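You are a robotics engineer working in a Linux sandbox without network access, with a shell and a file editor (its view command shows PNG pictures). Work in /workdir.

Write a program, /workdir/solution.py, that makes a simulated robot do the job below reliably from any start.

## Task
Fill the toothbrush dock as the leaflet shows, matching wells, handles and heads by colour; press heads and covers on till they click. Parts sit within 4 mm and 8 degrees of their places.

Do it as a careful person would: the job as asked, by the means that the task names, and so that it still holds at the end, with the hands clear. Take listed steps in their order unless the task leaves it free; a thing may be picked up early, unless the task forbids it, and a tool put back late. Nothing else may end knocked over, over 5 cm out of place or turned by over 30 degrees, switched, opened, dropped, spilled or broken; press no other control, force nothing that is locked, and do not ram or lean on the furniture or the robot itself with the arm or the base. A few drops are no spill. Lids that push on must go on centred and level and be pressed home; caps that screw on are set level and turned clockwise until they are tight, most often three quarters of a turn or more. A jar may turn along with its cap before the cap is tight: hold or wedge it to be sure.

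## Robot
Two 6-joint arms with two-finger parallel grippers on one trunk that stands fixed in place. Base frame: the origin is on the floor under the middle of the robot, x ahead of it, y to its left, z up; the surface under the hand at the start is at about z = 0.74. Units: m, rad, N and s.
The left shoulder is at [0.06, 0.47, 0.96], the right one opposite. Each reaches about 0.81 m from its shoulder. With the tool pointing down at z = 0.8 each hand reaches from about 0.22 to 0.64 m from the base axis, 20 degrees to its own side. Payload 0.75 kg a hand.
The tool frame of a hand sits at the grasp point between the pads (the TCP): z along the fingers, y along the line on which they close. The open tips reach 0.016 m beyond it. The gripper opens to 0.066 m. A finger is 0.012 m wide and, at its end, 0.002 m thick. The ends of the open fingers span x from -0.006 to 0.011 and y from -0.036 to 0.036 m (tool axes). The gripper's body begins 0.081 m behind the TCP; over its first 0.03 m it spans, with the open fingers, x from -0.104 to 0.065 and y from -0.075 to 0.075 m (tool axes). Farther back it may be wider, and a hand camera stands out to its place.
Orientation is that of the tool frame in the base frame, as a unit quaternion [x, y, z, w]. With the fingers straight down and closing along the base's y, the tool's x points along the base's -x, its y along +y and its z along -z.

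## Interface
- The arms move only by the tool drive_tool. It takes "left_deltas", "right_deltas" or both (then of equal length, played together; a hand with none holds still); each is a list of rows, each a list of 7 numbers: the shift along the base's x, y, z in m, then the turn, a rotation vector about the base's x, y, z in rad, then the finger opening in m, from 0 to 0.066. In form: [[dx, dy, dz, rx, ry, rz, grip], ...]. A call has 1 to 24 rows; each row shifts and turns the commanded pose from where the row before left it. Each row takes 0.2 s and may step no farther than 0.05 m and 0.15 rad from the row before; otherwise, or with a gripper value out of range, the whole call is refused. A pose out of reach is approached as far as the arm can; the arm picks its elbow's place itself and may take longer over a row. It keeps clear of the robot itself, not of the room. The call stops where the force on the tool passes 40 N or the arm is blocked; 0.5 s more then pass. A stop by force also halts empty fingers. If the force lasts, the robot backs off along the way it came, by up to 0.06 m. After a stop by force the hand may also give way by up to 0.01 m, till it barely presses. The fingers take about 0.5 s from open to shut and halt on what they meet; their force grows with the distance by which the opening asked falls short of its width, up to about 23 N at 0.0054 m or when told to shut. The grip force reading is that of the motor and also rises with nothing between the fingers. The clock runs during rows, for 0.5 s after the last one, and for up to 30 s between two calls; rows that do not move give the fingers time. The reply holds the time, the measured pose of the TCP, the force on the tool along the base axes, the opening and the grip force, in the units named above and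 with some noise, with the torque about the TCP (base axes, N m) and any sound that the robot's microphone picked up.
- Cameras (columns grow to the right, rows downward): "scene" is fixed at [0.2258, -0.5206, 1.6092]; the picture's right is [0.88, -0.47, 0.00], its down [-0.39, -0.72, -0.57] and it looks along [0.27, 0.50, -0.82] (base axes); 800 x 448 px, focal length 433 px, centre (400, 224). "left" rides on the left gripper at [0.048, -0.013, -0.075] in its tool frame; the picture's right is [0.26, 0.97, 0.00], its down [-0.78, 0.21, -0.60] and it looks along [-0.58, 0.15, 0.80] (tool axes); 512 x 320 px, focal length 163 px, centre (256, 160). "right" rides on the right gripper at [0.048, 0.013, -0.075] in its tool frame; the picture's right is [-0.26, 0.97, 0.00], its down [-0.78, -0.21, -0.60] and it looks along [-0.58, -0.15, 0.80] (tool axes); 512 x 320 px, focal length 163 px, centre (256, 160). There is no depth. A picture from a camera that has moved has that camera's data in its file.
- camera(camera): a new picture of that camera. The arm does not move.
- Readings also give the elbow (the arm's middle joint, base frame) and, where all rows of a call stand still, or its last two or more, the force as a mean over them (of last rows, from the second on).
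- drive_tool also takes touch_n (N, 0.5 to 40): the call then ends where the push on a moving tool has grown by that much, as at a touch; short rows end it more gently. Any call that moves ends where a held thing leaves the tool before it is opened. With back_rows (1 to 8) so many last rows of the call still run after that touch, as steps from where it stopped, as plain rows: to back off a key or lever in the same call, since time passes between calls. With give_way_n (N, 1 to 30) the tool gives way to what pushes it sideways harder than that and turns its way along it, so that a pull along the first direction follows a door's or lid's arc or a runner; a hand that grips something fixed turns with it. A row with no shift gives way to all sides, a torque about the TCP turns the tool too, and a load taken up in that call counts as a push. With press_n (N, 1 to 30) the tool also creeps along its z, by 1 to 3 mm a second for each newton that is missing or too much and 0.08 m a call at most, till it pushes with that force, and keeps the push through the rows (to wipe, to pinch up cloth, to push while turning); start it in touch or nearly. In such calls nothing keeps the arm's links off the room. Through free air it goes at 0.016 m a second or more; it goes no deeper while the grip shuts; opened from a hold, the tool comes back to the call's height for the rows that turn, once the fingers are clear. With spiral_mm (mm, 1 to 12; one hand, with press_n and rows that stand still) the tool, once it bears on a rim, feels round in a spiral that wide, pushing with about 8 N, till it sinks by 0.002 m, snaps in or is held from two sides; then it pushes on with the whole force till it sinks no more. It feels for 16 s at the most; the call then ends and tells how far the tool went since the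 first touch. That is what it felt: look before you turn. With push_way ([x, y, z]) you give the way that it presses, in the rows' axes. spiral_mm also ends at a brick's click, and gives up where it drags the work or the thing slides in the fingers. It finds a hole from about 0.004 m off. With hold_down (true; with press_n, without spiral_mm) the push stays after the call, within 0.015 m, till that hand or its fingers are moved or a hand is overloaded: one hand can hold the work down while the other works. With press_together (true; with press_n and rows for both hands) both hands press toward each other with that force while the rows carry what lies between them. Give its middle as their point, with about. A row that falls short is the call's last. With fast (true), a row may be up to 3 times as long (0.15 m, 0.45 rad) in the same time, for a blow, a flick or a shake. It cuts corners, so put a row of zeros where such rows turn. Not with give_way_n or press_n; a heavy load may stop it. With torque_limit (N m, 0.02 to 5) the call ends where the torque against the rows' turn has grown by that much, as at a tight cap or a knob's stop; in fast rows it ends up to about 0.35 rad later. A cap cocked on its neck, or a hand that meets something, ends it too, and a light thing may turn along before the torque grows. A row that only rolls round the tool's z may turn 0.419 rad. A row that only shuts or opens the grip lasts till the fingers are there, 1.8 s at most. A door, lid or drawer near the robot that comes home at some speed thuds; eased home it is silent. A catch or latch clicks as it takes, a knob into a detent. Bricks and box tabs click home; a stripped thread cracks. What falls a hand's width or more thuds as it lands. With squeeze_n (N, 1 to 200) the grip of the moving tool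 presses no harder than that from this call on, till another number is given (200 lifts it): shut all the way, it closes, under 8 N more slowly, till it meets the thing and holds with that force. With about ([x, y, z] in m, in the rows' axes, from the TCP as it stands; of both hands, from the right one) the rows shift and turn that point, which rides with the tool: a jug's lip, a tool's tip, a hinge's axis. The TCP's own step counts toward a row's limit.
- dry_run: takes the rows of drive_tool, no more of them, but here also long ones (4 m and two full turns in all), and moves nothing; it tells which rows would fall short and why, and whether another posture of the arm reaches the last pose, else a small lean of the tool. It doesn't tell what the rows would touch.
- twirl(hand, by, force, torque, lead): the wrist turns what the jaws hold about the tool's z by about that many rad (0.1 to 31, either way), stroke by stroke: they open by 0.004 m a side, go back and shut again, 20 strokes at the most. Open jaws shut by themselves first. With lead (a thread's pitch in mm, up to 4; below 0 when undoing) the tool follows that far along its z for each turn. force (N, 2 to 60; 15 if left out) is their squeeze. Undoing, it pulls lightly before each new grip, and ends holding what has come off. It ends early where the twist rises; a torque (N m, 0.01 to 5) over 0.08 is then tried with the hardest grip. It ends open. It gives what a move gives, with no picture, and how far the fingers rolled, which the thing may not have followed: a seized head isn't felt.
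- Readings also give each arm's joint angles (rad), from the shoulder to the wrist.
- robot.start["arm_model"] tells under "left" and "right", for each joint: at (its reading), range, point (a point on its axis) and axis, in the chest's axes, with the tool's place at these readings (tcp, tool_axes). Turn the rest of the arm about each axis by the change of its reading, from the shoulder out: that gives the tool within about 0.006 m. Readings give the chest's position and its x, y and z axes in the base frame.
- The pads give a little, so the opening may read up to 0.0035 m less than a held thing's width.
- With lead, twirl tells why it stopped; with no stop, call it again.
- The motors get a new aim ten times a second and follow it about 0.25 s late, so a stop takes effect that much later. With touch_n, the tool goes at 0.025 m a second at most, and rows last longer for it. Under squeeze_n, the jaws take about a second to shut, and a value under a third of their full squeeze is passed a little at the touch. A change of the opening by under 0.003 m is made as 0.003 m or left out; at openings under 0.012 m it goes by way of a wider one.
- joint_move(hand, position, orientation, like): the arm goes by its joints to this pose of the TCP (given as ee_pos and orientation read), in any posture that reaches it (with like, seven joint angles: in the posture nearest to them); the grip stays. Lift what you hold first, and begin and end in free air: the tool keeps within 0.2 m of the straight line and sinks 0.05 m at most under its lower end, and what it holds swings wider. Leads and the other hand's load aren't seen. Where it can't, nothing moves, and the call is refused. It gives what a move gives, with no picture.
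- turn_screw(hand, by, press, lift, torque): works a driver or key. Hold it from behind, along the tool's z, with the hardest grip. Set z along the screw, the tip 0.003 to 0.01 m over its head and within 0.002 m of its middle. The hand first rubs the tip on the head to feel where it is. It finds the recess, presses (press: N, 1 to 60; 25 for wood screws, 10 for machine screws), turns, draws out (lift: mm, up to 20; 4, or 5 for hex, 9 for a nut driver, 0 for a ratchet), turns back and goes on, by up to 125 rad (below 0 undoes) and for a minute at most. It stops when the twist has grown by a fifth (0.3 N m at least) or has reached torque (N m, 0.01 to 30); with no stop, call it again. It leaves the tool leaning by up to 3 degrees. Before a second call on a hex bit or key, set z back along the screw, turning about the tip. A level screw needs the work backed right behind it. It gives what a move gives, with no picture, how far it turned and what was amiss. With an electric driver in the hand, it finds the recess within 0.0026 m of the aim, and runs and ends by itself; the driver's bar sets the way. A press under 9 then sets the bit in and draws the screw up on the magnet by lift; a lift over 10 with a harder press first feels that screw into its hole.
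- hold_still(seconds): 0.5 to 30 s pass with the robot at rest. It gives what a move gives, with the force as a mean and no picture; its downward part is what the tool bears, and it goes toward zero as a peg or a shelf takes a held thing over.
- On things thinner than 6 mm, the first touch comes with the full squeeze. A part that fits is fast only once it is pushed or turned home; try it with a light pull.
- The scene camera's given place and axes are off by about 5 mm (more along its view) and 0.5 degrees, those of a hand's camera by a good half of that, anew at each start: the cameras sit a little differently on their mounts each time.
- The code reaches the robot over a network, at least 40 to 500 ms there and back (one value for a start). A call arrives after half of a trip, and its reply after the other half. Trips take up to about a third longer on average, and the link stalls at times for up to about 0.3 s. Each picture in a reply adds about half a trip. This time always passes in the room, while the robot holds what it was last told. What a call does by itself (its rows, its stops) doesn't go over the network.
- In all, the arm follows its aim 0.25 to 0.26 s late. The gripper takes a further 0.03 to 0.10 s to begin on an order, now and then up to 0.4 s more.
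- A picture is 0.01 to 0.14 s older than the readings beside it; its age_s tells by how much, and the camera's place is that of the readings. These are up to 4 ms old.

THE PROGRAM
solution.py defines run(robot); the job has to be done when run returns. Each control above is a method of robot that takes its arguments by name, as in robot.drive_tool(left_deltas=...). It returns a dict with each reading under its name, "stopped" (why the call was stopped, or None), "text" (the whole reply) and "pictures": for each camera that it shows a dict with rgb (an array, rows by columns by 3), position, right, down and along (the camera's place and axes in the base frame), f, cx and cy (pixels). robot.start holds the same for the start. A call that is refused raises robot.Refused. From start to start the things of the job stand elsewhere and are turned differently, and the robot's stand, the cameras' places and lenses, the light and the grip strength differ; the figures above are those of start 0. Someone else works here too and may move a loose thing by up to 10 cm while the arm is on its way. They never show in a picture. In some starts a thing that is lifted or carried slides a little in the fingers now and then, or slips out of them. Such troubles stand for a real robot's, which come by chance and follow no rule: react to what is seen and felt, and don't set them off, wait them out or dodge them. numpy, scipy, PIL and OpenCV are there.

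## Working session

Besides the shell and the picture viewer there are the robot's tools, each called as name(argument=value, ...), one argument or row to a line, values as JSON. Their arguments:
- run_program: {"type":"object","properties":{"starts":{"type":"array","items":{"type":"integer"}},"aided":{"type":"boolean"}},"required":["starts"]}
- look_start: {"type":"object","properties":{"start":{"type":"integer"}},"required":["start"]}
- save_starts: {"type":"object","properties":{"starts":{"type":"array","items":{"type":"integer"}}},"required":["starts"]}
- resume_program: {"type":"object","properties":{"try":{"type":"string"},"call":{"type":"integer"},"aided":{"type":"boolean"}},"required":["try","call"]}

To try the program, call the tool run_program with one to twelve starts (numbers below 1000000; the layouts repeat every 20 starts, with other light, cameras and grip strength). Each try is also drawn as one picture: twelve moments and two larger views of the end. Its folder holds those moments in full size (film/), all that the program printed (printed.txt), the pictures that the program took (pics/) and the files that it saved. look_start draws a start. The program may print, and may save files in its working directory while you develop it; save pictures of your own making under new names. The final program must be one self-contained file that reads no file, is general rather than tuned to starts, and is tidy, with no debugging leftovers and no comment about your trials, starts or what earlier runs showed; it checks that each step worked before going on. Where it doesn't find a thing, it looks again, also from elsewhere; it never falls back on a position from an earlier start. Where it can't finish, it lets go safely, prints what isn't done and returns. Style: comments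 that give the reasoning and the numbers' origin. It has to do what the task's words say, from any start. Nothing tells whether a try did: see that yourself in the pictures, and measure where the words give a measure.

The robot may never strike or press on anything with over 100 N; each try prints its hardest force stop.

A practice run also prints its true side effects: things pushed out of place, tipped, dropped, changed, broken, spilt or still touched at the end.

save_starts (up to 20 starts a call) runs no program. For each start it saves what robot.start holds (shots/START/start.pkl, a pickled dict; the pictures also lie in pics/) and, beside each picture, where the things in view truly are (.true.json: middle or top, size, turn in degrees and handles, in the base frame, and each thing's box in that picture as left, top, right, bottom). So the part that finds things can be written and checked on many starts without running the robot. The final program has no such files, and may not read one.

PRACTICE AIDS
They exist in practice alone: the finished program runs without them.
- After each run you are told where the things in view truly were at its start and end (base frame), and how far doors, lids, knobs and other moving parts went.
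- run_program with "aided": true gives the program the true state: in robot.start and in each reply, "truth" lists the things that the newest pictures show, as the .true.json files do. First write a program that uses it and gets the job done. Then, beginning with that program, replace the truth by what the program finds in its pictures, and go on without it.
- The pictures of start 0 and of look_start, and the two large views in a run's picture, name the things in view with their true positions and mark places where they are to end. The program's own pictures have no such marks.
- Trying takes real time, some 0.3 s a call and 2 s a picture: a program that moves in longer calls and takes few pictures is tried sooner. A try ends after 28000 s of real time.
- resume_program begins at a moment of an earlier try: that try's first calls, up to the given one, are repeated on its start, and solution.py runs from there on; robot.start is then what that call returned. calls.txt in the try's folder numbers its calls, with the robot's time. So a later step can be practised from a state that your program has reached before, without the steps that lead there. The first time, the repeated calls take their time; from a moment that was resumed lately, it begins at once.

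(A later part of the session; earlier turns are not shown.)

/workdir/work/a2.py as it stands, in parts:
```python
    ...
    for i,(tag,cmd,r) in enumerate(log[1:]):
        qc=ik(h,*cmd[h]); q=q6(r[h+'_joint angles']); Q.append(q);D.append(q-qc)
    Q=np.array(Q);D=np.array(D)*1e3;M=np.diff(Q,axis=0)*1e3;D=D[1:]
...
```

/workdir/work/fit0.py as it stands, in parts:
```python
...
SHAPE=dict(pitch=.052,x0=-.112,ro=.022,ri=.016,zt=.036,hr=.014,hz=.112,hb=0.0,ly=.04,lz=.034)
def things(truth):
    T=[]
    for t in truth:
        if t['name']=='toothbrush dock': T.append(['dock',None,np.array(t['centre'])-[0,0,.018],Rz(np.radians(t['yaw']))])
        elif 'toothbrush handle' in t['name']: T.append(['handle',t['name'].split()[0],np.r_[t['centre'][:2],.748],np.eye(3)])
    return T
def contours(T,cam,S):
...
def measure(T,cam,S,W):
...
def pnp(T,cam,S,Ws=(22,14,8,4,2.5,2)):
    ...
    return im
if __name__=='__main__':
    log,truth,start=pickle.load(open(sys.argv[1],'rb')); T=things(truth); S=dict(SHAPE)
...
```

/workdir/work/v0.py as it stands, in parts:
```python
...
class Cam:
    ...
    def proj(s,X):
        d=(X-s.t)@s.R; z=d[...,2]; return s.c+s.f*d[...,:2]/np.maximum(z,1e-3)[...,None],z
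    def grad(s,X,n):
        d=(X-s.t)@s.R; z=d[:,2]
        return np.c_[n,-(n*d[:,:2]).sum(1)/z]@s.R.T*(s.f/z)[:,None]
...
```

View /workdir/work/z.png

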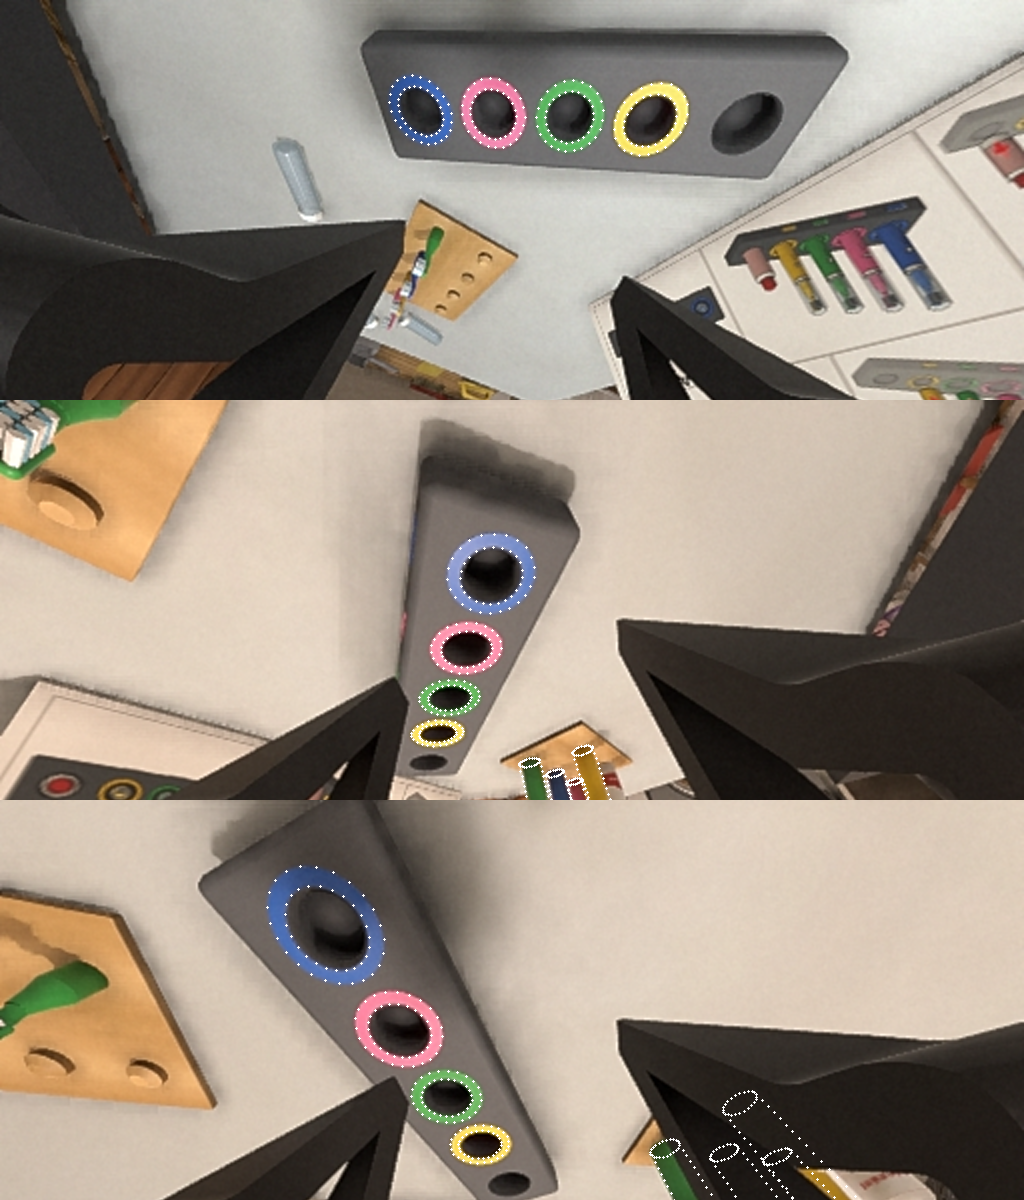

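```bash
cd /workdir/work && cat > fit1.py <<'E'
from fit0 import *
from scipy.optimize import least_squares
import copy
res={}
def bundle(T,cams,S,keys,free_things=True):
    Ms=[measure(T,c,S,2) for c in cams]
    def unpack(x):
        S2=dict(S); S2.update({k:S[k]+x[i]*1e-3 for i,k in enumerate(keys)}); T2=[]; k=len(keys)
        for kind,col,o,R in T:
            T2.append([kind,col,o+np.r_[x[k:k+2]*1e-3,0],Rz(x[k+2]*1e-2)@R]); k+=3
        return S2,T2
    def resid(x):
        S2,T2=unpack(x); out=[]
        for c,M in zip(cams,Ms):
            if not M: out.append(None); continue
            Cn=contours(T2,c,S2); X=np.concatenate([Cn[m[0]][1][m[1]] for m in M]); n=np.concatenate([m[3] for m in M]); d=np.concatenate([m[4] for m in M])
            out.append(((c.proj(X)[0]*n).sum(1)-d,X,n))
        return out
    N=len(keys)+3*len(T); x=np.zeros(N); r0=resid(x); D=[resid(np.eye(N)[i]*.01) for i in range(N)]
    H=np.diag([1e-2]*len(keys)+[1/.3**2,1/.3**2,1/.5**2]*len(T))*10; b=np.zeros(N); loc=[]
    for j,c in enumerate(cams):
        if r0[j] is None: loc.append(None); continue
        r,X,n=r0[j]; A=np.stack([(D[i][j][0]-r)/.01 for i in range(N)],1); g=c.grad(X,n); J=-np.c_[g,np.cross(X-c.t,g)]
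        w=1/(1+(r/.5)**2)/.3**2; P=np.diag([1/.015**2]*3+[1/.07**2]*3)
        Hc=np.linalg.inv(J.T@(J*w[:,None])+P); B=A.T@(J*w[:,None]); H+=A.T@(A*w[:,None])-B@Hc@B.T; b+=A.T@(w*r)-B@Hc@(J.T@(w*r))
    x=-np.linalg.solve(H,b); return unpack(x)
for f in sys.argv[1:]:
    log,truth,start=pickle.load(open(f,'rb')); T=things(truth); S=dict(SHAPE)
    cams=[];info=[]
    for k,(h,r,c) in enumerate(log[:55]):
        cam=Cam(c); o=pnp(T,cam,S,(4,3,2) if h=='scene' else (22,14,8,4,2.5,2))
        if o is None: continue
        good=(np.abs(o[1])<.8).sum()
        if good>110 and good>.75*len(o[1]): cams.append(cam); info.append((k,h,r))
    for it in range(3):
        S,T=bundle(T,cams,S,['pitch','x0','ro','ri','zt','hr','hb'])
        outs=[pnp(T,c,S,(2,2)) for c in cams]
        print({k:round(v*1e3,2) for k,v in S.items()},len(cams))
    R=[]
    for (k,h,r),c,o in zip(info,cams,outs):
        sd=np.sqrt(np.diag(np.linalg.inv(o[2])))
        R.append((k,h,r,c.t0,c.R0,c.t,c.R,o[2]))
        if h=='scene': print('scene',(c.t-c.t0)*1e3,np.degrees(rv(c.R@c.R0.T))); continue
        p,Rt=fk(h,r[h+'_joint angles']); dR=c.R@c.R0.T; tcp=c.t+dR@(p-c.t0)
        if f==sys.argv[1]: print(k,h[0],q6(r[h+'_joint angles']),'tcp err',((tcp-p)*1e3).round(1),'rot(tool)',np.degrees(Rt.T@rv(dR)).round(1),'n',len(o[1]),'rms %.2f'%np.sqrt(np.median(o[1]**2)),'sd %.1f %.2f'%(sd[:3].max()*1e3,np.degrees(sd[3:].max())))
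    pickle.dump((R,T,S),open(f.replace('log','pnp'),'wb'))
E
python3 fit1.py ../runs/005_start1/log.pkl ../runs/005_start14/log.pkl
```

```text
{'pitch': np.float64(53.91), 'x0': np.float64(-112.93), 'ro': np.float64(23.08), 'ri': np.float64(16.18), 'zt': np.float64(33.48), 'hr': np.float64(13.26), 'hz': 112.0, 'hb': np.float64(-2.09), 'ly': 40.0, 'lz': 34.0} 19
{'pitch': np.float64(54.45), 'x0': np.float64(-112.79), 'ro': np.float64(23.35), 'ri': np.float64(16.3), 'zt': np.float64(32.69), 'hr': np.float64(12.77), 'hz': 112.0, 'hb': np.float64(-2.26), 'ly': 40.0, 'lz': 34.0} 19
{'pitch': np.float64(54.71), 'x0': np.float64(-112.47), 'ro': np.float64(23.48), 'ri': np.float64(16.38), 'zt': np.float64(32.27), 'hr': np.float64(12.34), 'hz': 112.0, 'hb': np.float64(-2.42), 'ly': 40.0, 'lz': 34.0} 19
3 l [ 0.76  0.73  0.81  0.16  1.32 -0.47] tcp err [ 3.4 -1.6 -0.6] rot(tool) [ 2.6 -2.2 -1.8] n 190 rms 0.06 sd 1.9 0.45
8 l [ 0.83  0.36  1.26  0.15  1.31 -0.59] tcp err [ 0.6 -2.7 -2.1] rot(tool) [ 2.2 -3.  -1.7] n 147 rms 0.07 sd 4.1 0.72
10 l [ 0.97  0.57  1.02 -0.02  1.38  0.12] tcp err [ 0.8 -1.7 -4.1] rot(tool) [ 3.6 -0.6 -1.6] n 173 rms 0.07 sd 1.3 0.27
14 l [ 0.91  0.58  1.13 -0.33  1.1   0.78] tcp err [ 2.1  2.  -6.7] rot(tool) [ 2.4  1.7 -2.5] n 144 rms 0.07 sd 1.2 0.27
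15 l [ 0.99  0.46  1.24 -0.03  1.31  0.17] tcp err [ 1.  -1.8 -3.6] rot(tool) [ 3.8 -0.2 -1.8] n 118 rms 0.09 sd 1.9 0.35
17 l [ 0.92  0.54  0.98  0.05  1.4  -0.21] tcp err [ 1.6 -1.1 -2.7] rot(tool) [ 3.4 -1.8 -1.5] n 186 rms 0.06 sd 2.8 0.53
29 r [ 0.76  0.44  1.62  0.28  0.77 -0.68] tcp err [ 6.3 -1.5 -3.6] rot(tool) [-2.8 -1.7  2.5] n 175 rms 0.09 sd 0.7 0.22
30 r [ 1.07 -0.13  2.18 -0.76  0.78  1.33] tcp err [  7.2 -12.4 -13.6] rot(tool) [0.4 3.3 2.3] n 122 rms 0.10 sd 1.6 0.27
31 r [ 0.81  0.91  0.68 -0.02  1.35  0.19] tcp err [ 4.5 -1.6 -7. ] rot(tool) [-3.9  1.3  0.1] n 131 rms 0.09 sd 2.1 0.67
32 r [ 0.93  0.07  2.05 -0.44  0.26  0.54] tcp err [13.3 -9.8 -8.3] rot(tool) [-0.2  1.2  3.4] n 148 rms 0.08 sd 1.3 0.28
33 r [ 0.98  0.89  0.76 -0.1   1.32  0.46] tcp err [ 5.6 -4.7 -8.3] rot(tool) [-3.7  2.4  0.3] n 191 rms 0.09 sd 0.7 0.26
35 r [ 0.59  0.22  2.1   1.15  0.52 -1.66] tcp err [13.3 -2.1  1.1] rot(tool) [ 0.1 -2.7  3. ] n 117 rms 0.10 sd 0.9 0.27
36 r [ 0.9   0.54  1.04 -0.    1.32  0.  ] tcp err [ 2.5 -1.8 -8. ] rot(tool) [-4.2  0.4  0.2] n 122 rms 0.08 sd 2.3 0.55
41 r [ 0.5   0.54  1.41  0.41  0.62 -0.63] tcp err [10.  -4.1 -2.6] rot(tool) [-2.4 -1.3  2.9] n 98 rms 0.09 sd 1.2 0.25
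42 r [ 0.81  0.55  1.11  0.26  1.17 -0.66] tcp err [ 3.6 -0.3 -2.3] rot(tool) [-3.6 -2.2  1. ] n 126 rms 0.07 sd 2.0 0.41
43 r [ 1.03  0.65  1.29 -0.43  0.69  0.73] tcp err [ 11.4 -10.3 -10.4] rot(tool) [-1.3  2.3  2.5] n 163 rms 0.08 sd 0.9 0.22
44 r [ 0.95  0.46  1.29 -0.08  1.15  0.27] tcp err [-1.7  7.6 -8.2] rot(tool) [-0.1  2.8  0.6] n 125 rms 0.15 sd 2.9 0.73
45 r [ 0.65  0.93  0.68  0.03  1.39 -0.17] tcp err [ 3.5 -0.  -5.8] rot(tool) [-4.6 -0.3  0. ] n 100 rms 0.10 sd 1.5 0.50
46 r [ 0.66  0.12  1.81  0.4   0.74 -0.72] tcp err [ 8.3 -0.4 -1.9] rot(tool) [-2.7 -1.6  2.7] n 157 rms 0.10 sd 1.3 0.33
{'pitch': np.float64(54.26), 'x0': np.float64(-115.5), 'ro': np.float64(23.25), 'ri': np.float64(16.37), 'zt': np.float64(34.84), 'hr': np.float64(13.29), 'hz': 112.0, 'hb': np.float64(0.06), 'ly': 40.0, 'lz': 34.0} 11
{'pitch': np.float64(54.11), 'x0': np.float64(-115.5), 'ro': np.float64(23.23), 'ri': np.float64(16.27), 'zt': np.float64(34.85), 'hr': np.float64(13.29), 'hz': 112.0, 'hb': np.float64(0.06), 'ly': 40.0, 'lz': 34.0} 11
{'pitch': np.float64(54.01), 'x0': np.float64(-115.51), 'ro': np.float64(23.2), 'ri': np.float64(16.23), 'zt': np.float64(34.82), 'hr': np.float64(13.29), 'hz': 112.0, 'hb': np.float64(0.06), 'ly': 40.0, 'lz': 34.0} 11
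```

```bash
cd /workdir/work && cat > fit2.py <<'E'
from fit0 import *
S=dict(SHAPE,pitch=.054,x0=-.1155,ro=.0232,ri=.01625,zt=.0355,hr=.0133)
def torques(h,q):
    p,R,P,A=fk(h,q,True); E,W=P[2],P[3]
    ms=[(0.8,(P[1]+E)/2,1),(0.6,(E+W)/2,3),(0.3,W+R[:,2]*.03,4),(0.6,W+R[:,2]*.10-R[:,0]*.012,5)]
    return np.array([sum(np.cross(c-P[j],[0,0,-9.81*m])@A[j] for m,c,l in ms if l>=j) for j in range(6)])
def design(h,q,t0,model):
    p,R,P,A=fk(h,q,True); tau=torques(h,q)
    Jq=np.r_[np.cross(A,t0-P).T,A.T]; cols=[];sd=[];nm=[]
    def add(c,s,n): cols.append(c);sd.append(s);nm.append(n)
    for j in range(6): add(Jq[:,j],.04,'o%d'%j)
    for k in range(3): add(np.r_[R[:,k],0,0,0],.003 if 'M' not in model else .02,'mt%d'%k)
    for k in range(3): add(np.r_[0,0,0,R[:,k]],.005 if 'M' not in model else .05,'mr%d'%k)
    if 'g' in model:
        for j in range(1,6): add(Jq[:,j]*tau[j],[0,.004,.006,.02,.02,.02][j],'g%d'%j)
    if 'b' in model:
        for j in range(3,6): add(Jq[:,j]*np.tanh(tau[j]/.03),.01,'b%d'%j)
    if 'B' in model:
        for k in range(3): add(np.r_[np.eye(3)[k],0,0,0],.01,'Bt%d'%k)
        for k in range(2): add(np.r_[np.cross(np.eye(3)[k],t0-P[0]),np.eye(3)[k]],.02,'Br%d'%k)
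    if 's' in model:
        for j in range(6): add(Jq[:,j]*(q6(q)[j]-[.8,.5,1.2,0,1,0][j]),.02,'s%d'%j)
    return np.array(cols).T,np.array(sd),nm
def fitmodel(h,D,model,verbose=True):
    Hs=0;b=0;rows=[]
    for k,q,t0,R0,t,R,H in D:
        A,sd,nm=design(h,q,t0,model); y=np.r_[t-t0,rv(R@R0.T)]
        Wt=np.linalg.inv(np.linalg.inv(H)+np.diag([.0004**2]*3+[.002**2]*3)); rows.append((A,y,Wt))
    w=np.ones(len(rows))
    for it in range(8):
        Hs=np.diag(1/sd**2)+sum(wi*A.T@Wt@A for wi,(A,y,Wt) in zip(w,rows)); x=np.linalg.solve(Hs,sum(wi*A.T@Wt@y for wi,(A,y,Wt) in zip(w,rows)))
        chi=np.array([(y-A@x)@Wt@(y-A@x) for A,y,Wt in rows]); w=1/(1+chi/20)
    if verbose: print(h,model,'n',len(D),'median chi2 %.1f 80%% %.1f'%(np.median(chi),np.percentile(chi,80)),' '.join('%s %.1f'%(n,v*1e3) for n,v in zip(nm,x)))
    return x,rows,chi
if __name__=='__main__':
  for f in sys.argv[1:]:
    log,truth,start=pickle.load(open(f,'rb')); T=things(truth)
    out={}
    for h in SIDE:
        x=None
        for rnd in range(3):
            D=[]
            for k,(hh,r,c) in enumerate(log[:55]):
                if hh!=h: continue
                cam=Cam(c); q=r[h+'_joint angles']
                if x is not None:
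                    e=design(h,q,cam.t0,'gM')[0]@x; cam.t=cam.t0+e[:3]; cam.R=ex(e[3:])@cam.R0
                o=pnp(T,cam,S,(22,14,8,4,2.5,2) if x is None else (6,4,2.5,2))
                if o is None: continue
                good=(np.abs(o[1])<.8).sum()
                if good>(110 if rnd==0 else 80) and good>.75*len(o[1]): D.append((k,q,cam.t0,cam.R0,cam.t,cam.R,o[2]))
            x=fitmodel(h,D,'gM',False)[0]
        out[h]=D
        for m in('','g','gb','M','gM','gB','gMB','gbM','gs','gbMBs'): fitmodel(h,D,m)
    pickle.dump(out,open(f.replace('log','pnp'),'wb'))
E
python3 fit2.py ../runs/005_start1/log.pkl ../runs/005_start14/log.pkl | cut -c1-260
```

```text
left  n 11 median chi2 2.8 80% 4.1 o0 -16.5 o1 2.7 o2 -1.0 o3 66.6 o4 -13.3 o5 -3.7 mt0 -0.0 mt1 1.0 mt2 3.2 mr0 1.5 mr1 -4.1 mr2 -0.0
left g n 11 median chi2 2.6 80% 3.6 o0 -16.0 o1 4.6 o2 -19.2 o3 65.8 o4 -12.5 o5 -3.2 mt0 -0.3 mt1 1.1 mt2 3.3 mr0 2.1 mr1 -5.7 mr2 -0.0 g1 -0.3 g2 5.1 g3 6.5 g4 0.9 g5 -0.3
left gb n 11 median chi2 2.5 80% 3.6 o0 -15.9 o1 4.7 o2 -19.1 o3 65.7 o4 -11.6 o5 -3.1 mt0 -0.4 mt1 1.1 mt2 3.3 mr0 2.1 mr1 -6.1 mr2 -0.0 g1 -0.4 g2 5.1 g3 4.5 g4 0.6 g5 -0.1 b3 0.5 b4 -0.7 b5 -0.7
left M n 11 median chi2 3.1 80% 4.0 o0 -16.3 o1 1.7 o2 -0.2 o3 66.6 o4 -13.5 o5 0.5 mt0 0.3 mt1 1.3 mt2 3.6 mr0 1.8 mr1 -5.1 mr2 4.0
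left gM n 11 median chi2 2.5 80% 3.4 o0 -15.6 o1 3.3 o2 -16.9 o3 64.9 o4 -11.5 o5 0.4 mt0 -0.1 mt1 1.5 mt2 4.0 mr0 3.1 mr1 -9.4 mr2 3.1 g1 -0.4 g2 4.9 g3 14.3 g4 1.9 g5 -0.0
left gB n 11 median chi2 1.7 80% 2.4 o0 -21.1 o1 -2.0 o2 -16.7 o3 64.0 o4 -5.6 o5 -7.1 mt0 -0.8 mt1 1.3 mt2 0.6 mr0 2.9 mr1 -2.1 mr2 -0.0 g1 0.2 g2 4.0 g3 -1.1 g4 -8.4 g5 0.1 Bt0 -2.2 Bt1 -2.8 Bt2 -8.8 Br0 -6.4 Br1 -3.5
left gMB n 11 median chi2 1.6 80% 2.2 o0 -21.1 o1 -1.7 o2 -15.6 o3 63.7 o4 -5.7 o5 -1.7 mt0 -0.6 mt1 1.8 mt2 1.2 mr0 4.1 mr1 -4.4 mr2 4.9 g1 0.1 g2 4.0 g3 4.4 g4 -6.9 g5 0.2 Bt0 -2.4 Bt1 -3.0 Bt2 -7.6 Br0 -5.3 Br1 -3.7
left gbM n 11 median chi2 2.3 80% 3.3 o0 -15.2 o1 3.8 o2 -16.6 o3 64.4 o4 -9.9 o5 0.5 mt0 -0.3 mt1 1.5 mt2 4.0 mr0 3.2 mr1 -11.0 mr2 2.6 g1 -0.5 g2 5.0 g3 11.3 g4 1.3 g5 -0.0 b3 1.3 b4 -0.6 b5 -0.2
left gs n 11 median chi2 0.7 80% 1.1 o0 -17.7 o1 8.2 o2 4.4 o3 68.7 o4 -27.5 o5 -6.0 mt0 -0.9 mt1 0.2 mt2 2.2 mr0 -0.1 mr1 -2.8 mr2 0.1 g1 -1.7 g2 3.0 g3 8.7 g4 6.7 g5 -1.3 s0 -11.2 s1 -10.4 s2 -16.7 s3 7.8 s4 -6.6 s5 3.6
left gbMBs n 11 median chi2 0.3 80% 0.4 o0 -21.3 o1 7.5 o2 10.0 o3 66.6 o4 -20.1 o5 -3.6 mt0 -1.6 mt1 0.6 mt2 0.7 mr0 0.0 mr1 -1.1 mr2 5.8 g1 -1.6 g2 0.9 g3 2.5 g4 3.2 g5 -0.1 b3 0.4 b4 -1.3 b5 -1.1 Bt0 -1.9 Bt1 -1.7 Bt2 -6.3 Br0 -7.2 Br1 -2.6 s0 -8.8 s1 -8.9 
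right  n 14 median chi2 9.9 80% 23.4 o0 -33.3 o1 -4.0 o2 9.7 o3 84.7 o4 12.5 o5 -43.5 mt0 -1.6 mt1 -3.0 mt2 5.1 mr0 -11.2 mr1 -8.9 mr2 -0.3
right g n 14 median chi2 9.4 80% 22.8 o0 -33.1 o1 -6.2 o2 1.2 o3 83.6 o4 10.2 o5 -43.0 mt0 -1.6 mt1 -2.8 mt2 5.6 mr0 -11.2 mr1 -8.7 mr2 -0.3 g1 0.0 g2 3.0 g3 -3.1 g4 3.8 g5 0.1
right gb n 14 median chi2 10.2 80% 23.5 o0 -32.9 o1 -6.1 o2 0.0 o3 83.7 o4 10.2 o5 -42.9 mt0 -1.3 mt1 -2.7 mt2 5.7 mr0 -10.7 mr1 -8.3 mr2 -0.3 g1 0.1 g2 3.2 g3 7.4 g4 4.7 g5 0.1 b3 -2.6 b4 -0.5 b5 0.4
right M n 14 median chi2 9.5 80% 22.3 o0 -33.2 o1 -4.2 o2 10.0 o3 84.4 o4 12.7 o5 -17.9 mt0 -1.3 mt1 -4.4 mt2 5.2 mr0 -12.2 mr1 -9.4 mr2 -25.5
right gM n 14 median chi2 9.6 80% 21.0 o0 -33.0 o1 -6.6 o2 1.5 o3 83.3 o4 10.2 o5 -18.6 mt0 -1.4 mt1 -4.1 mt2 5.8 mr0 -12.1 mr1 -9.5 mr2 -24.3 g1 0.0 g2 3.1 g3 -0.9 g4 5.5 g5 0.2
right gB n 14 median chi2 6.0 80% 16.6 o0 -20.1 o1 10.7 o2 -3.5 o3 82.4 o4 10.1 o5 -33.0 mt0 -1.9 mt1 -0.1 mt2 5.4 mr0 -2.4 mr1 -2.9 mr2 -0.5 g1 0.1 g2 4.0 g3 0.1 g4 4.6 g5 -0.2 Bt0 6.9 Bt1 -6.1 Bt2 -1.9 Br0 20.1 Br1 -8.2
right gMB n 14 median chi2 5.7 80% 15.9 o0 -19.8 o1 12.8 o2 -2.5 o3 82.3 o4 8.1 o5 -15.0 mt0 -1.6 mt1 -1.1 mt2 6.7 mr0 -2.7 mr1 -5.2 mr2 -18.1 g1 0.0 g2 4.3 g3 6.8 g4 8.3 g5 -0.2 Bt0 6.9 Bt1 -6.2 Bt2 0.2 Br0 20.5 Br1 -8.5
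right gbM n 14 median chi2 9.2 80% 21.3 o0 -32.8 o1 -6.4 o2 1.2 o3 83.2 o4 10.1 o5 -18.2 mt0 -1.2 mt1 -4.1 mt2 5.8 mr0 -11.9 mr1 -9.5 mr2 -24.6 g1 0.0 g2 3.0 g3 9.0 g4 4.3 g5 0.2 b3 -2.2 b4 0.4 b5 1.3
right gs n 14 median chi2 7.6 80% 10.5 o0 -32.7 o1 10.5 o2 12.6 o3 84.9 o4 0.8 o5 -43.4 mt0 -1.9 mt1 -2.8 mt2 3.7 mr0 -10.4 mr1 -7.5 mr2 -0.4 g1 -2.2 g2 2.5 g3 -1.3 g4 -6.6 g5 0.9 s0 -16.3 s1 -2.8 s2 -12.0 s3 5.2 s4 -6.3 s5 3.4
right gbMBs n 14 median chi2 1.4 80% 4.4 o0 -20.7 o1 2.6 o2 10.9 o3 84.2 o4 4.7 o5 -13.6 mt0 -2.1 mt1 -1.2 mt2 2.9 mr0 -2.9 mr1 -0.5 mr2 -20.9 g1 -1.2 g2 1.7 g3 -3.9 g4 -12.2 g5 1.1 b3 -1.8 b4 0.2 b5 8.8 Bt0 6.5 Bt1 -6.4 Bt2 -3.7 Br0 6.5 Br1 3.4 s0 -16.0 s1 -7
left  n 15 median chi2 13.2 80% 24.0 o0 11.3 o1 13.8 o2 -5.5 o3 -38.1 o4 4.5 o5 -85.6 mt0 3.0 mt1 2.3 mt2 -4.7 mr0 1.0 mr1 5.5 mr2 0.9
left g n 15 median chi2 12.6 80% 21.9 o0 11.7 o1 15.7 o2 -14.1 o3 -37.8 o4 1.3 o5 -85.6 mt0 2.9 mt1 2.1 mt2 -4.6 mr0 0.7 mr1 4.2 mr2 0.9 g1 -0.2 g2 2.2 g3 -10.9 g4 13.7 g5 -0.1
left gb n 15 median chi2 12.5 80% 22.7 o0 11.8 o1 14.3 o2 -14.7 o3 -38.3 o4 0.5 o5 -85.4 mt0 2.7 mt1 2.2 mt2 -4.2 mr0 0.7 mr1 4.3 mr2 0.9 g1 -0.2 g2 2.7 g3 -27.3 g4 15.2 g5 0.0 b3 2.7 b4 0.0 b5 0.2
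left M n 15 median chi2 12.3 80% 25.7 o0 11.3 o1 15.7 o2 -6.8 o3 -38.4 o4 4.6 o5 -35.2 mt0 3.7 mt1 4.8 mt2 -5.3 mr0 1.3 mr1 5.8 mr2 51.4
left gM n 15 median chi2 12.1 80% 21.0 o0 11.6 o1 19.4 o2 -14.7 o3 -37.8 o4 2.1 o5 -35.7 mt0 3.8 mt1 4.6 mt2 -5.6 mr0 0.8 mr1 4.2 mr2 51.0 g1 -0.3 g2 1.7 g3 -13.0 g4 11.0 g5 -0.5
left gB n 15 median chi2 2.2 80% 5.6 o0 23.2 o1 6.8 o2 -14.2 o3 -38.3 o4 11.3 o5 -75.5 mt0 4.0 mt1 0.6 mt2 -5.2 mr0 -1.5 mr1 1.5 mr2 0.9 g1 0.9 g2 6.6 g3 9.5 g4 -9.9 g5 -0.3 Bt0 9.2 Bt1 0.9 Bt2 -4.5 Br0 -9.7 Br1 -14.7
left gMB n 15 median chi2 2.1 80% 5.7 o0 22.7 o1 4.4 o2 -17.4 o3 -38.3 o4 16.2 o5 -31.6 mt0 4.5 mt1 2.9 mt2 -8.1 mr0 -1.3 mr1 2.7 mr2 45.4 g1 0.9 g2 6.2 g3 0.3 g4 -16.8 g5 -0.6 Bt0 9.3 Bt1 0.4 Bt2 -8.0 Br0 -7.9 Br1 -12.2
left gbM n 15 median chi2 11.4 80% 24.1 o0 11.8 o1 18.3 o2 -15.4 o3 -38.3 o4 1.5 o5 -35.7 mt0 3.6 mt1 4.6 mt2 -5.2 mr0 0.9 mr1 4.2 mr2 50.7 g1 -0.3 g2 2.2 g3 -26.6 g4 12.2 g5 -0.1 b3 2.2 b4 0.1 b5 -1.2
left gs n 15 median chi2 6.0 80% 9.6 o0 12.1 o1 22.4 o2 12.5 o3 -40.3 o4 -10.3 o5 -83.0 mt0 3.1 mt1 1.9 mt2 -6.0 mr0 1.4 mr1 2.5 mr2 0.9 g1 -1.2 g2 -3.3 g3 -4.4 g4 33.4 g5 0.6 s0 -15.0 s1 -8.3 s2 -10.0 s3 0.4 s4 1.5 s5 -0.6
left gbMBs n 15 median chi2 0.7 80% 1.0 o0 21.9 o1 4.7 o2 19.2 o3 -39.2 o4 3.9 o5 -30.5 mt0 4.6 mt1 3.1 mt2 -8.4 mr0 -0.6 mr1 1.9 mr2 45.9 g1 -0.9 g2 -1.4 g3 -4.4 g4 -2.6 g5 0.1 b3 0.8 b4 0.2 b5 0.8 Bt0 8.4 Bt1 0.5 Bt2 -5.7 Br0 0.5 Br1 -1.9 s0 -8.7 s1 -6.7 s2 
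right  n 14 median chi2 9.0 80% 19.5 o0 7.6 o1 12.5 o2 -12.7 o3 -23.6 o4 20.7 o5 -5.1 mt0 -0.7 mt1 0.8 mt2 6.1 mr0 -1.2 mr1 1.6 mr2 -0.2
right g n 14 median chi2 7.0 80% 12.5 o0 7.8 o1 33.4 o2 -32.3 o3 -24.0 o4 25.2 o5 -4.8 mt0 -0.5 mt1 0.3 mt2 4.3 mr0 -2.5 mr1 -1.1 mr2 -0.1 g1 -2.0 g2 3.7 g3 2.9 g4 -11.5 g5 5.7
right gb n 14 median chi2 6.7 80% 12.5 o0 8.1 o1 33.1 o2 -32.4 o3 -24.5 o4 29.3 o5 -4.6 mt0 -0.6 mt1 0.2 mt2 4.3 mr0 -2.7 mr1 -1.3 mr2 -0.1 g1 -2.0 g2 3.8 g3 11.5 g4 -7.4 g5 0.4 b3 -1.5 b4 -5.4 b5 3.4
right M n 14 median chi2 8.2 80% 19.0 o0 7.7 o1 10.3 o2 -10.5 o3 -23.7 o4 20.0 o5 -3.6 mt0 -0.9 mt1 0.7 mt2 6.7 mr0 -1.0 mr1 2.1 mr2 -1.6
right gM n 14 median chi2 7.1 80% 12.5 o0 7.9 o1 31.9 o2 -30.4 o3 -24.0 o4 24.8 o5 -2.2 mt0 -0.6 mt1 0.1 mt2 4.6 mr0 -2.5 mr1 -1.0 mr2 -2.7 g1 -2.0 g2 3.5 g3 3.3 g4 -11.0 g5 5.8
right gB n 14 median chi2 4.6 80% 7.1 o0 2.4 o1 9.7 o2 -14.6 o3 -24.3 o4 21.8 o5 -8.1 mt0 -0.3 mt1 0.4 mt2 2.9 mr0 -2.6 mr1 -2.8 mr2 -0.2 g1 -0.2 g2 5.1 g3 11.1 g4 -7.2 g5 -0.4 Bt0 1.3 Bt1 7.1 Bt2 -2.5 Br0 5.1 Br1 -5.0
right gMB n 14 median chi2 4.6 80% 6.7 o0 2.5 o1 11.0 o2 -13.5 o3 -24.1 o4 20.9 o5 -1.3 mt0 -0.1 mt1 0.0 mt2 3.5 mr0 -2.6 mr1 -3.8 mr2 -7.2 g1 -0.3 g2 5.0 g3 13.9 g4 -5.9 g5 -0.8 Bt0 1.4 Bt1 7.0 Bt2 -1.5 Br0 5.5 Br1 -5.3
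right gbM n 14 median chi2 6.7 80% 12.5 o0 8.1 o1 31.6 o2 -30.5 o3 -24.5 o4 29.0 o5 -2.3 mt0 -0.6 mt1 0.1 mt2 4.6 mr0 -2.7 mr1 -1.1 mr2 -2.5 g1 -2.0 g2 3.6 g3 11.8 g4 -6.8 g5 0.4 b3 -1.5 b4 -5.4 b5 3.4
right gs n 14 median chi2 2.2 80% 3.2 o0 8.6 o1 22.1 o2 -16.8 o3 -23.6 o4 11.4 o5 -5.9 mt0 -1.0 mt1 1.3 mt2 2.3 mr0 -1.7 mr1 -0.5 mr2 -0.2 g1 -0.4 g2 1.7 g3 14.3 g4 -1.0 g5 -0.3 s0 -22.2 s1 -17.6 s2 -9.2 s3 7.7 s4 -3.2 s5 1.7
right gbMBs n 14 median chi2 1.3 80% 2.2 o0 2.0 o1 2.6 o2 22.3 o3 -23.2 o4 12.5 o5 -3.7 mt0 -0.9 mt1 0.6 mt2 1.0 mr0 -3.6 mr1 1.1 mr2 -5.9 g1 -1.1 g2 -2.6 g3 5.6 g4 -4.8 g5 -0.5 b3 0.2 b4 1.6 b5 -2.5 Bt0 1.0 Bt1 7.2 Bt2 -5.3 Br0 -2.9 Br1 0.1 s0 -12.3 s1 -12.3 
```

```bash
cd /workdir/work && cat > fit3.py <<'E'
from fit2 import *
keys=['pitch','x0','ro','ri','zt','hr','hb']
def run(f,model,S,fixed=()):
    log,truth,start=pickle.load(open(f,'rb')); T0=things(truth); P=pickle.load(open(f.replace('log','pnp'),'rb'))
    cams=[];xs={}
    for h in SIDE:
        xs[h]=fitmodel(h,P[h],model,False)[0]
        for k,(hh,r,c) in enumerate(log[:55]):
            if hh==h:
                cam=Cam(c); cam.h=h; cam.k=k; cam.A,sd,nm=design(h,r[h+'_joint angles'],cam.t0,model); cam.e=np.zeros(6); cams.append(cam)
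    K=len(sd); ns=len(keys)+3*len(T0); x=np.r_[np.zeros(ns),xs['left'],xs['right']]
    SD=np.r_[[.01 if k not in fixed else 1e-6 for k in keys],[.0003,.0003,.005]*len(T0),sd,sd]; PE=np.diag([1/.0003**2]*3+[1/.0015**2]*3)
    def unpack(x):
        S2=dict(S); S2.update({k:S[k]+x[i] for i,k in enumerate(keys)}); T2=[]; k=len(keys)
        for kind,col,o,R in T0: T2.append([kind,col,o+np.r_[x[k:k+2],0],Rz(x[k+2])@R]); k+=3
        return S2,T2
    for W in(5,3,2,2,2):
        S2,T2=unpack(x); pert=[unpack(x+np.eye(len(x))[i]*1e-5) for i in range(ns)]
        H=np.diag(1/SD**2); b=x/SD**2; loc=[]
        for c in cams:
            o=ns+(K if c.h=='right' else 0); e=c.A@x[o:o+K]+c.e; c.t=c.t0+e[:3]; c.R=ex(e[3:])@c.R0
            M=measure(T2,c,S2,W)
            if sum(len(m[1]) for m in M)<25: continue
            n=np.concatenate([m[3] for m in M]); d=np.concatenate([m[4] for m in M])
            def pts(S,T): Cn=contours(T,c,S); return np.concatenate([Cn[m[0]][1][m[1]] for m in M])
            X=pts(S2,T2); r=(c.proj(X)[0]*n).sum(1)-d; g=c.grad(X,n); J=-np.c_[g,np.cross(X-c.t,g)]
            A=np.zeros((len(r),len(x))); A[:,o:o+K]=J@c.A
            for i in range(ns): A[:,i]=((pts(*pert[i])-X)*g).sum(1)/1e-5
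            w=1/(1+(r/(W/5))**2)/.4**2
            Hc=np.linalg.inv(J.T@(J*w[:,None])+PE); B=A.T@(J*w[:,None]); bc=J.T@(w*r)+PE@c.e
            H+=A.T@(A*w[:,None])-B@Hc@B.T; b+=A.T@(w*r)-B@Hc@bc; loc.append((c,Hc,B,bc,r))
        dx=-np.linalg.solve(H,b); x+=dx
        for c,Hc,B,bc,r in loc: c.e=c.e-Hc@(bc+B.T@dx)
    S2,T2=unpack(x); E=np.array([c.e for c,*_ in loc]); r=np.concatenate([l[4] for l in loc])
    print(f[-18:-8],model,'pics',len(loc),'e rms',(E.std(0)*1e3).round(2),'cost %.0f'%((E@PE*E).sum()),'r %.3f'%np.mean(np.minimum(np.abs(r),1)),' '.join('%s %.2f'%(k,S2[k]*1e3) for k in keys),'things',(x[len(keys):ns]*1e3).round(1)[:5])
    for i,h in enumerate(SIDE): print('   ',h,' '.join('%s %.1f'%(n,v*1e3) for n,v in zip(nm,x[ns+i*K:])))
    return S2,T2,cams
if __name__=='__main__':
  for f in sys.argv[1:]:
    for m in('g','gB','gs'): run(f,m,S)
E
time python3 fit3.py ../runs/005_start1/log.pkl ../runs/005_start14/log.pkl | cut -c1-260
```

```text
005_start1 g pics 45 e rms [0.13 0.14 0.11 1.12 0.86 1.  ] cost 84 r 0.145 pitch 54.86 x0 -115.59 ro 23.53 ri 16.41 zt 36.43 hr 13.02 hb 1.62 things [-0.3  0.4 -7.9  0.3 -0.2]
    left o0 -19.5 o1 -16.8 o2 8.0 o3 65.8 o4 -12.4 o5 -11.6 mt0 -0.8 mt1 0.4 mt2 0.8 mr0 1.6 mr1 -0.8 mr2 0.0 g1 1.1 g2 0.5 g3 2.8 g4 -4.2 g5 -2.5
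    right o0 -32.4 o1 -9.6 o2 14.0 o3 84.5 o4 12.4 o5 -36.7 mt0 -2.0 mt1 -0.8 mt2 2.3 mr0 -4.8 mr1 -5.5 mr2 -0.6 g1 0.6 g2 -1.5 g3 -6.5 g4 -1.2 g5 -0.4
005_start1 gB pics 44 e rms [0.07 0.06 0.07 0.49 0.45 0.51] cost 20 r 0.116 pitch 55.01 x0 -113.27 ro 23.60 ri 16.46 zt 35.55 hr 10.17 hb -0.52 things [ 0.  -0.  -1.6  0.   0. ]
    left o0 -21.2 o1 -3.0 o2 1.0 o3 65.6 o4 -14.8 o5 -10.2 mt0 -1.2 mt1 0.1 mt2 1.4 mr0 0.6 mr1 0.1 mr2 0.2 g1 0.0 g2 -0.5 g3 -1.0 g4 0.2 g5 1.3 Bt0 -1.0 Bt1 3.6 Bt2 1.0 Br0 -0.5 Br1 4.2
    right o0 -22.8 o1 2.8 o2 13.7 o3 84.2 o4 10.2 o5 -34.4 mt0 -2.6 mt1 0.2 mt2 3.3 mr0 -2.7 mr1 -4.1 mr2 -0.7 g1 0.3 g2 -1.0 g3 3.5 g4 1.4 g5 -0.2 Bt0 6.2 Bt1 -4.3 Bt2 -0.5 Br0 8.1 Br1 -9.2
005_start1 gs pics 43 e rms [0.07 0.06 0.08 0.55 0.43 0.43] cost 20 r 0.109 pitch 54.71 x0 -117.24 ro 23.47 ri 16.37 zt 36.45 hr 14.15 hb 0.55 things [ -0.1   0.1 -10.2   0.    0. ]
    left o0 -16.2 o1 -8.4 o2 16.0 o3 65.8 o4 -14.5 o5 -11.5 mt0 -0.7 mt1 0.7 mt2 1.0 mr0 2.1 mr1 -1.3 mr2 0.1 g1 0.0 g2 -1.5 g3 -5.9 g4 -1.4 g5 -0.5 s0 2.5 s1 -1.3 s2 -4.5 s3 -2.3 s4 -0.9 s5 1.5
    right o0 -32.9 o1 -0.4 o2 14.3 o3 84.0 o4 9.9 o5 -34.9 mt0 -1.5 mt1 -0.2 mt2 2.3 mr0 -4.0 mr1 -8.0 mr2 -0.6 g1 -1.2 g2 0.8 g3 -2.1 g4 -3.8 g5 0.5 s0 -4.5 s1 1.8 s2 -5.5 s3 -0.2 s4 -2.4 s5 -0.5
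05_start14 g pics 43 e rms [0.08 0.13 0.08 0.76 0.6  0.51] cost 38 r 0.202 pitch 55.07 x0 -115.91 ro 23.74 ri 16.34 zt 32.60 hr 11.80 hb -3.74 things [-0.3 -0.5  7.2  0.1  0.1]
    left o0 11.6 o1 9.7 o2 9.2 o3 -39.2 o4 0.3 o5 -78.4 mt0 4.8 mt1 0.7 mt2 -4.7 mr0 -0.9 mr1 1.6 mr2 1.0 g1 -0.4 g2 -2.6 g3 -1.7 g4 12.2 g5 0.9
    right o0 4.6 o1 16.6 o2 -8.9 o3 -24.6 o4 19.3 o5 -11.8 mt0 0.3 mt1 1.3 mt2 2.3 mr0 -3.4 mr1 1.4 mr2 -0.5 g1 -0.5 g2 -0.1 g3 0.2 g4 -0.5 g5 -0.1
05_start14 gB pics 40 e rms [0.04 0.06 0.05 0.26 0.32 0.27] cost 8 r 0.196 pitch 54.97 x0 -116.51 ro 23.69 ri 16.30 zt 35.31 hr 11.94 hb -0.29 things [-0.  -0.  -0.2  0.   0. ]
    left o0 21.6 o1 -3.3 o2 9.3 o3 -38.4 o4 3.9 o5 -76.1 mt0 5.1 mt1 0.7 mt2 -4.7 mr0 -0.7 mr1 0.6 mr2 0.9 g1 0.3 g2 -0.3 g3 3.7 g4 2.0 g5 -0.1 Bt0 6.0 Bt1 3.0 Bt2 0.7 Br0 3.2 Br1 -3.1
    right o0 -0.3 o1 1.1 o2 -2.3 o3 -23.4 o4 19.8 o5 -10.1 mt0 0.3 mt1 1.4 mt2 1.7 mr0 -2.7 mr1 0.4 mr2 -0.4 g1 -0.0 g2 -0.0 g3 -2.3 g4 -1.3 g5 0.2 Bt0 -1.6 Bt1 4.7 Bt2 -0.2 Br0 -4.2 Br1 0.8
05_start14 gs pics 40 e rms [0.06 0.07 0.07 0.48 0.42 0.26] cost 14 r 0.200 pitch 54.94 x0 -117.19 ro 23.69 ri 16.31 zt 35.55 hr 13.05 hb 0.64 things [-0.2 -0.2  8.5  0.   0. ]
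    left o0 11.2 o1 1.7 o2 6.9 o3 -38.8 o4 2.1 o5 -77.5 mt0 4.6 mt1 0.7 mt2 -5.9 mr0 -0.8 mr1 1.5 mr2 1.0 g1 0.3 g2 -1.5 g3 4.1 g4 10.5 g5 0.1 s0 -1.8 s1 0.5 s2 1.8 s3 2.8 s4 3.3 s5 -0.5
    right o0 7.2 o1 6.2 o2 -15.0 o3 -24.4 o4 20.5 o5 -11.0 mt0 0.5 mt1 1.5 mt2 1.4 mr0 -2.1 mr1 -0.2 mr2 -0.5 g1 0.8 g2 0.9 g3 -2.3 g4 -2.7 g5 -0.6 s0 -2.6 s1 -5.4 s2 1.3 s3 -0.1 s4 -0.0 s5 0.1
real	0m26.559s
user	0m26.461s
sys	0m0.292s
```

```bash
cd /workdir
cd work && python3 -c "
import pickle,cv2,numpy as np
log,truth,start=pickle.load(open('../runs/005_start1/log.pkl','rb'))
ims=[]
for k in (55,57,59,60):
    h,r,c=log[k]; print(k,h,r[h+'_width'])
    a=(255*(c['rgb'][:,:,::-1]/255.)**.55).astype(np.uint8)[90:]
    a=cv2.resize(a,None,fx=1.6,fy=1.6,interpolation=cv2.INTER_CUBIC)
    for x in range(0,512,50): cv2.putText(a,str(x),(int(x*1.6),10),0,.35,(0,0,255)); cv2.line(a,(int(x*1.6),0),(int(x*1.6),400),(0,0,255) ,1) if x%100==0 else 0
    for y in range(100,320,50): cv2.putText(a,str(y),(0,int((y-90)*1.6)+10),0,.35,(0,0,255)); cv2.line(a,(0,int((y-90)*1.6)),(900,int((y-90)*1.6)),(0,0,255),1)
    ims.append(a)
cv2.imwrite('z.png',np.vstack([np.hstack(ims[:2]),np.hstack(ims[2:])]))
print([(l[0],l[1][l[0]+'_width']) for l in log[55:]])
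"
```

```text
55 left 0.066
57 left 0.0279
59 left 0.0
60 right 0.066
[('left', 0.066), ('left', 0.0401), ('left', 0.0279), ('left', 0.0139), ('left', 0.0), ('right', 0.066), ('right', 0.0401), ('right', 0.0279), ('right', 0.0139), ('right', 0.0)]
```

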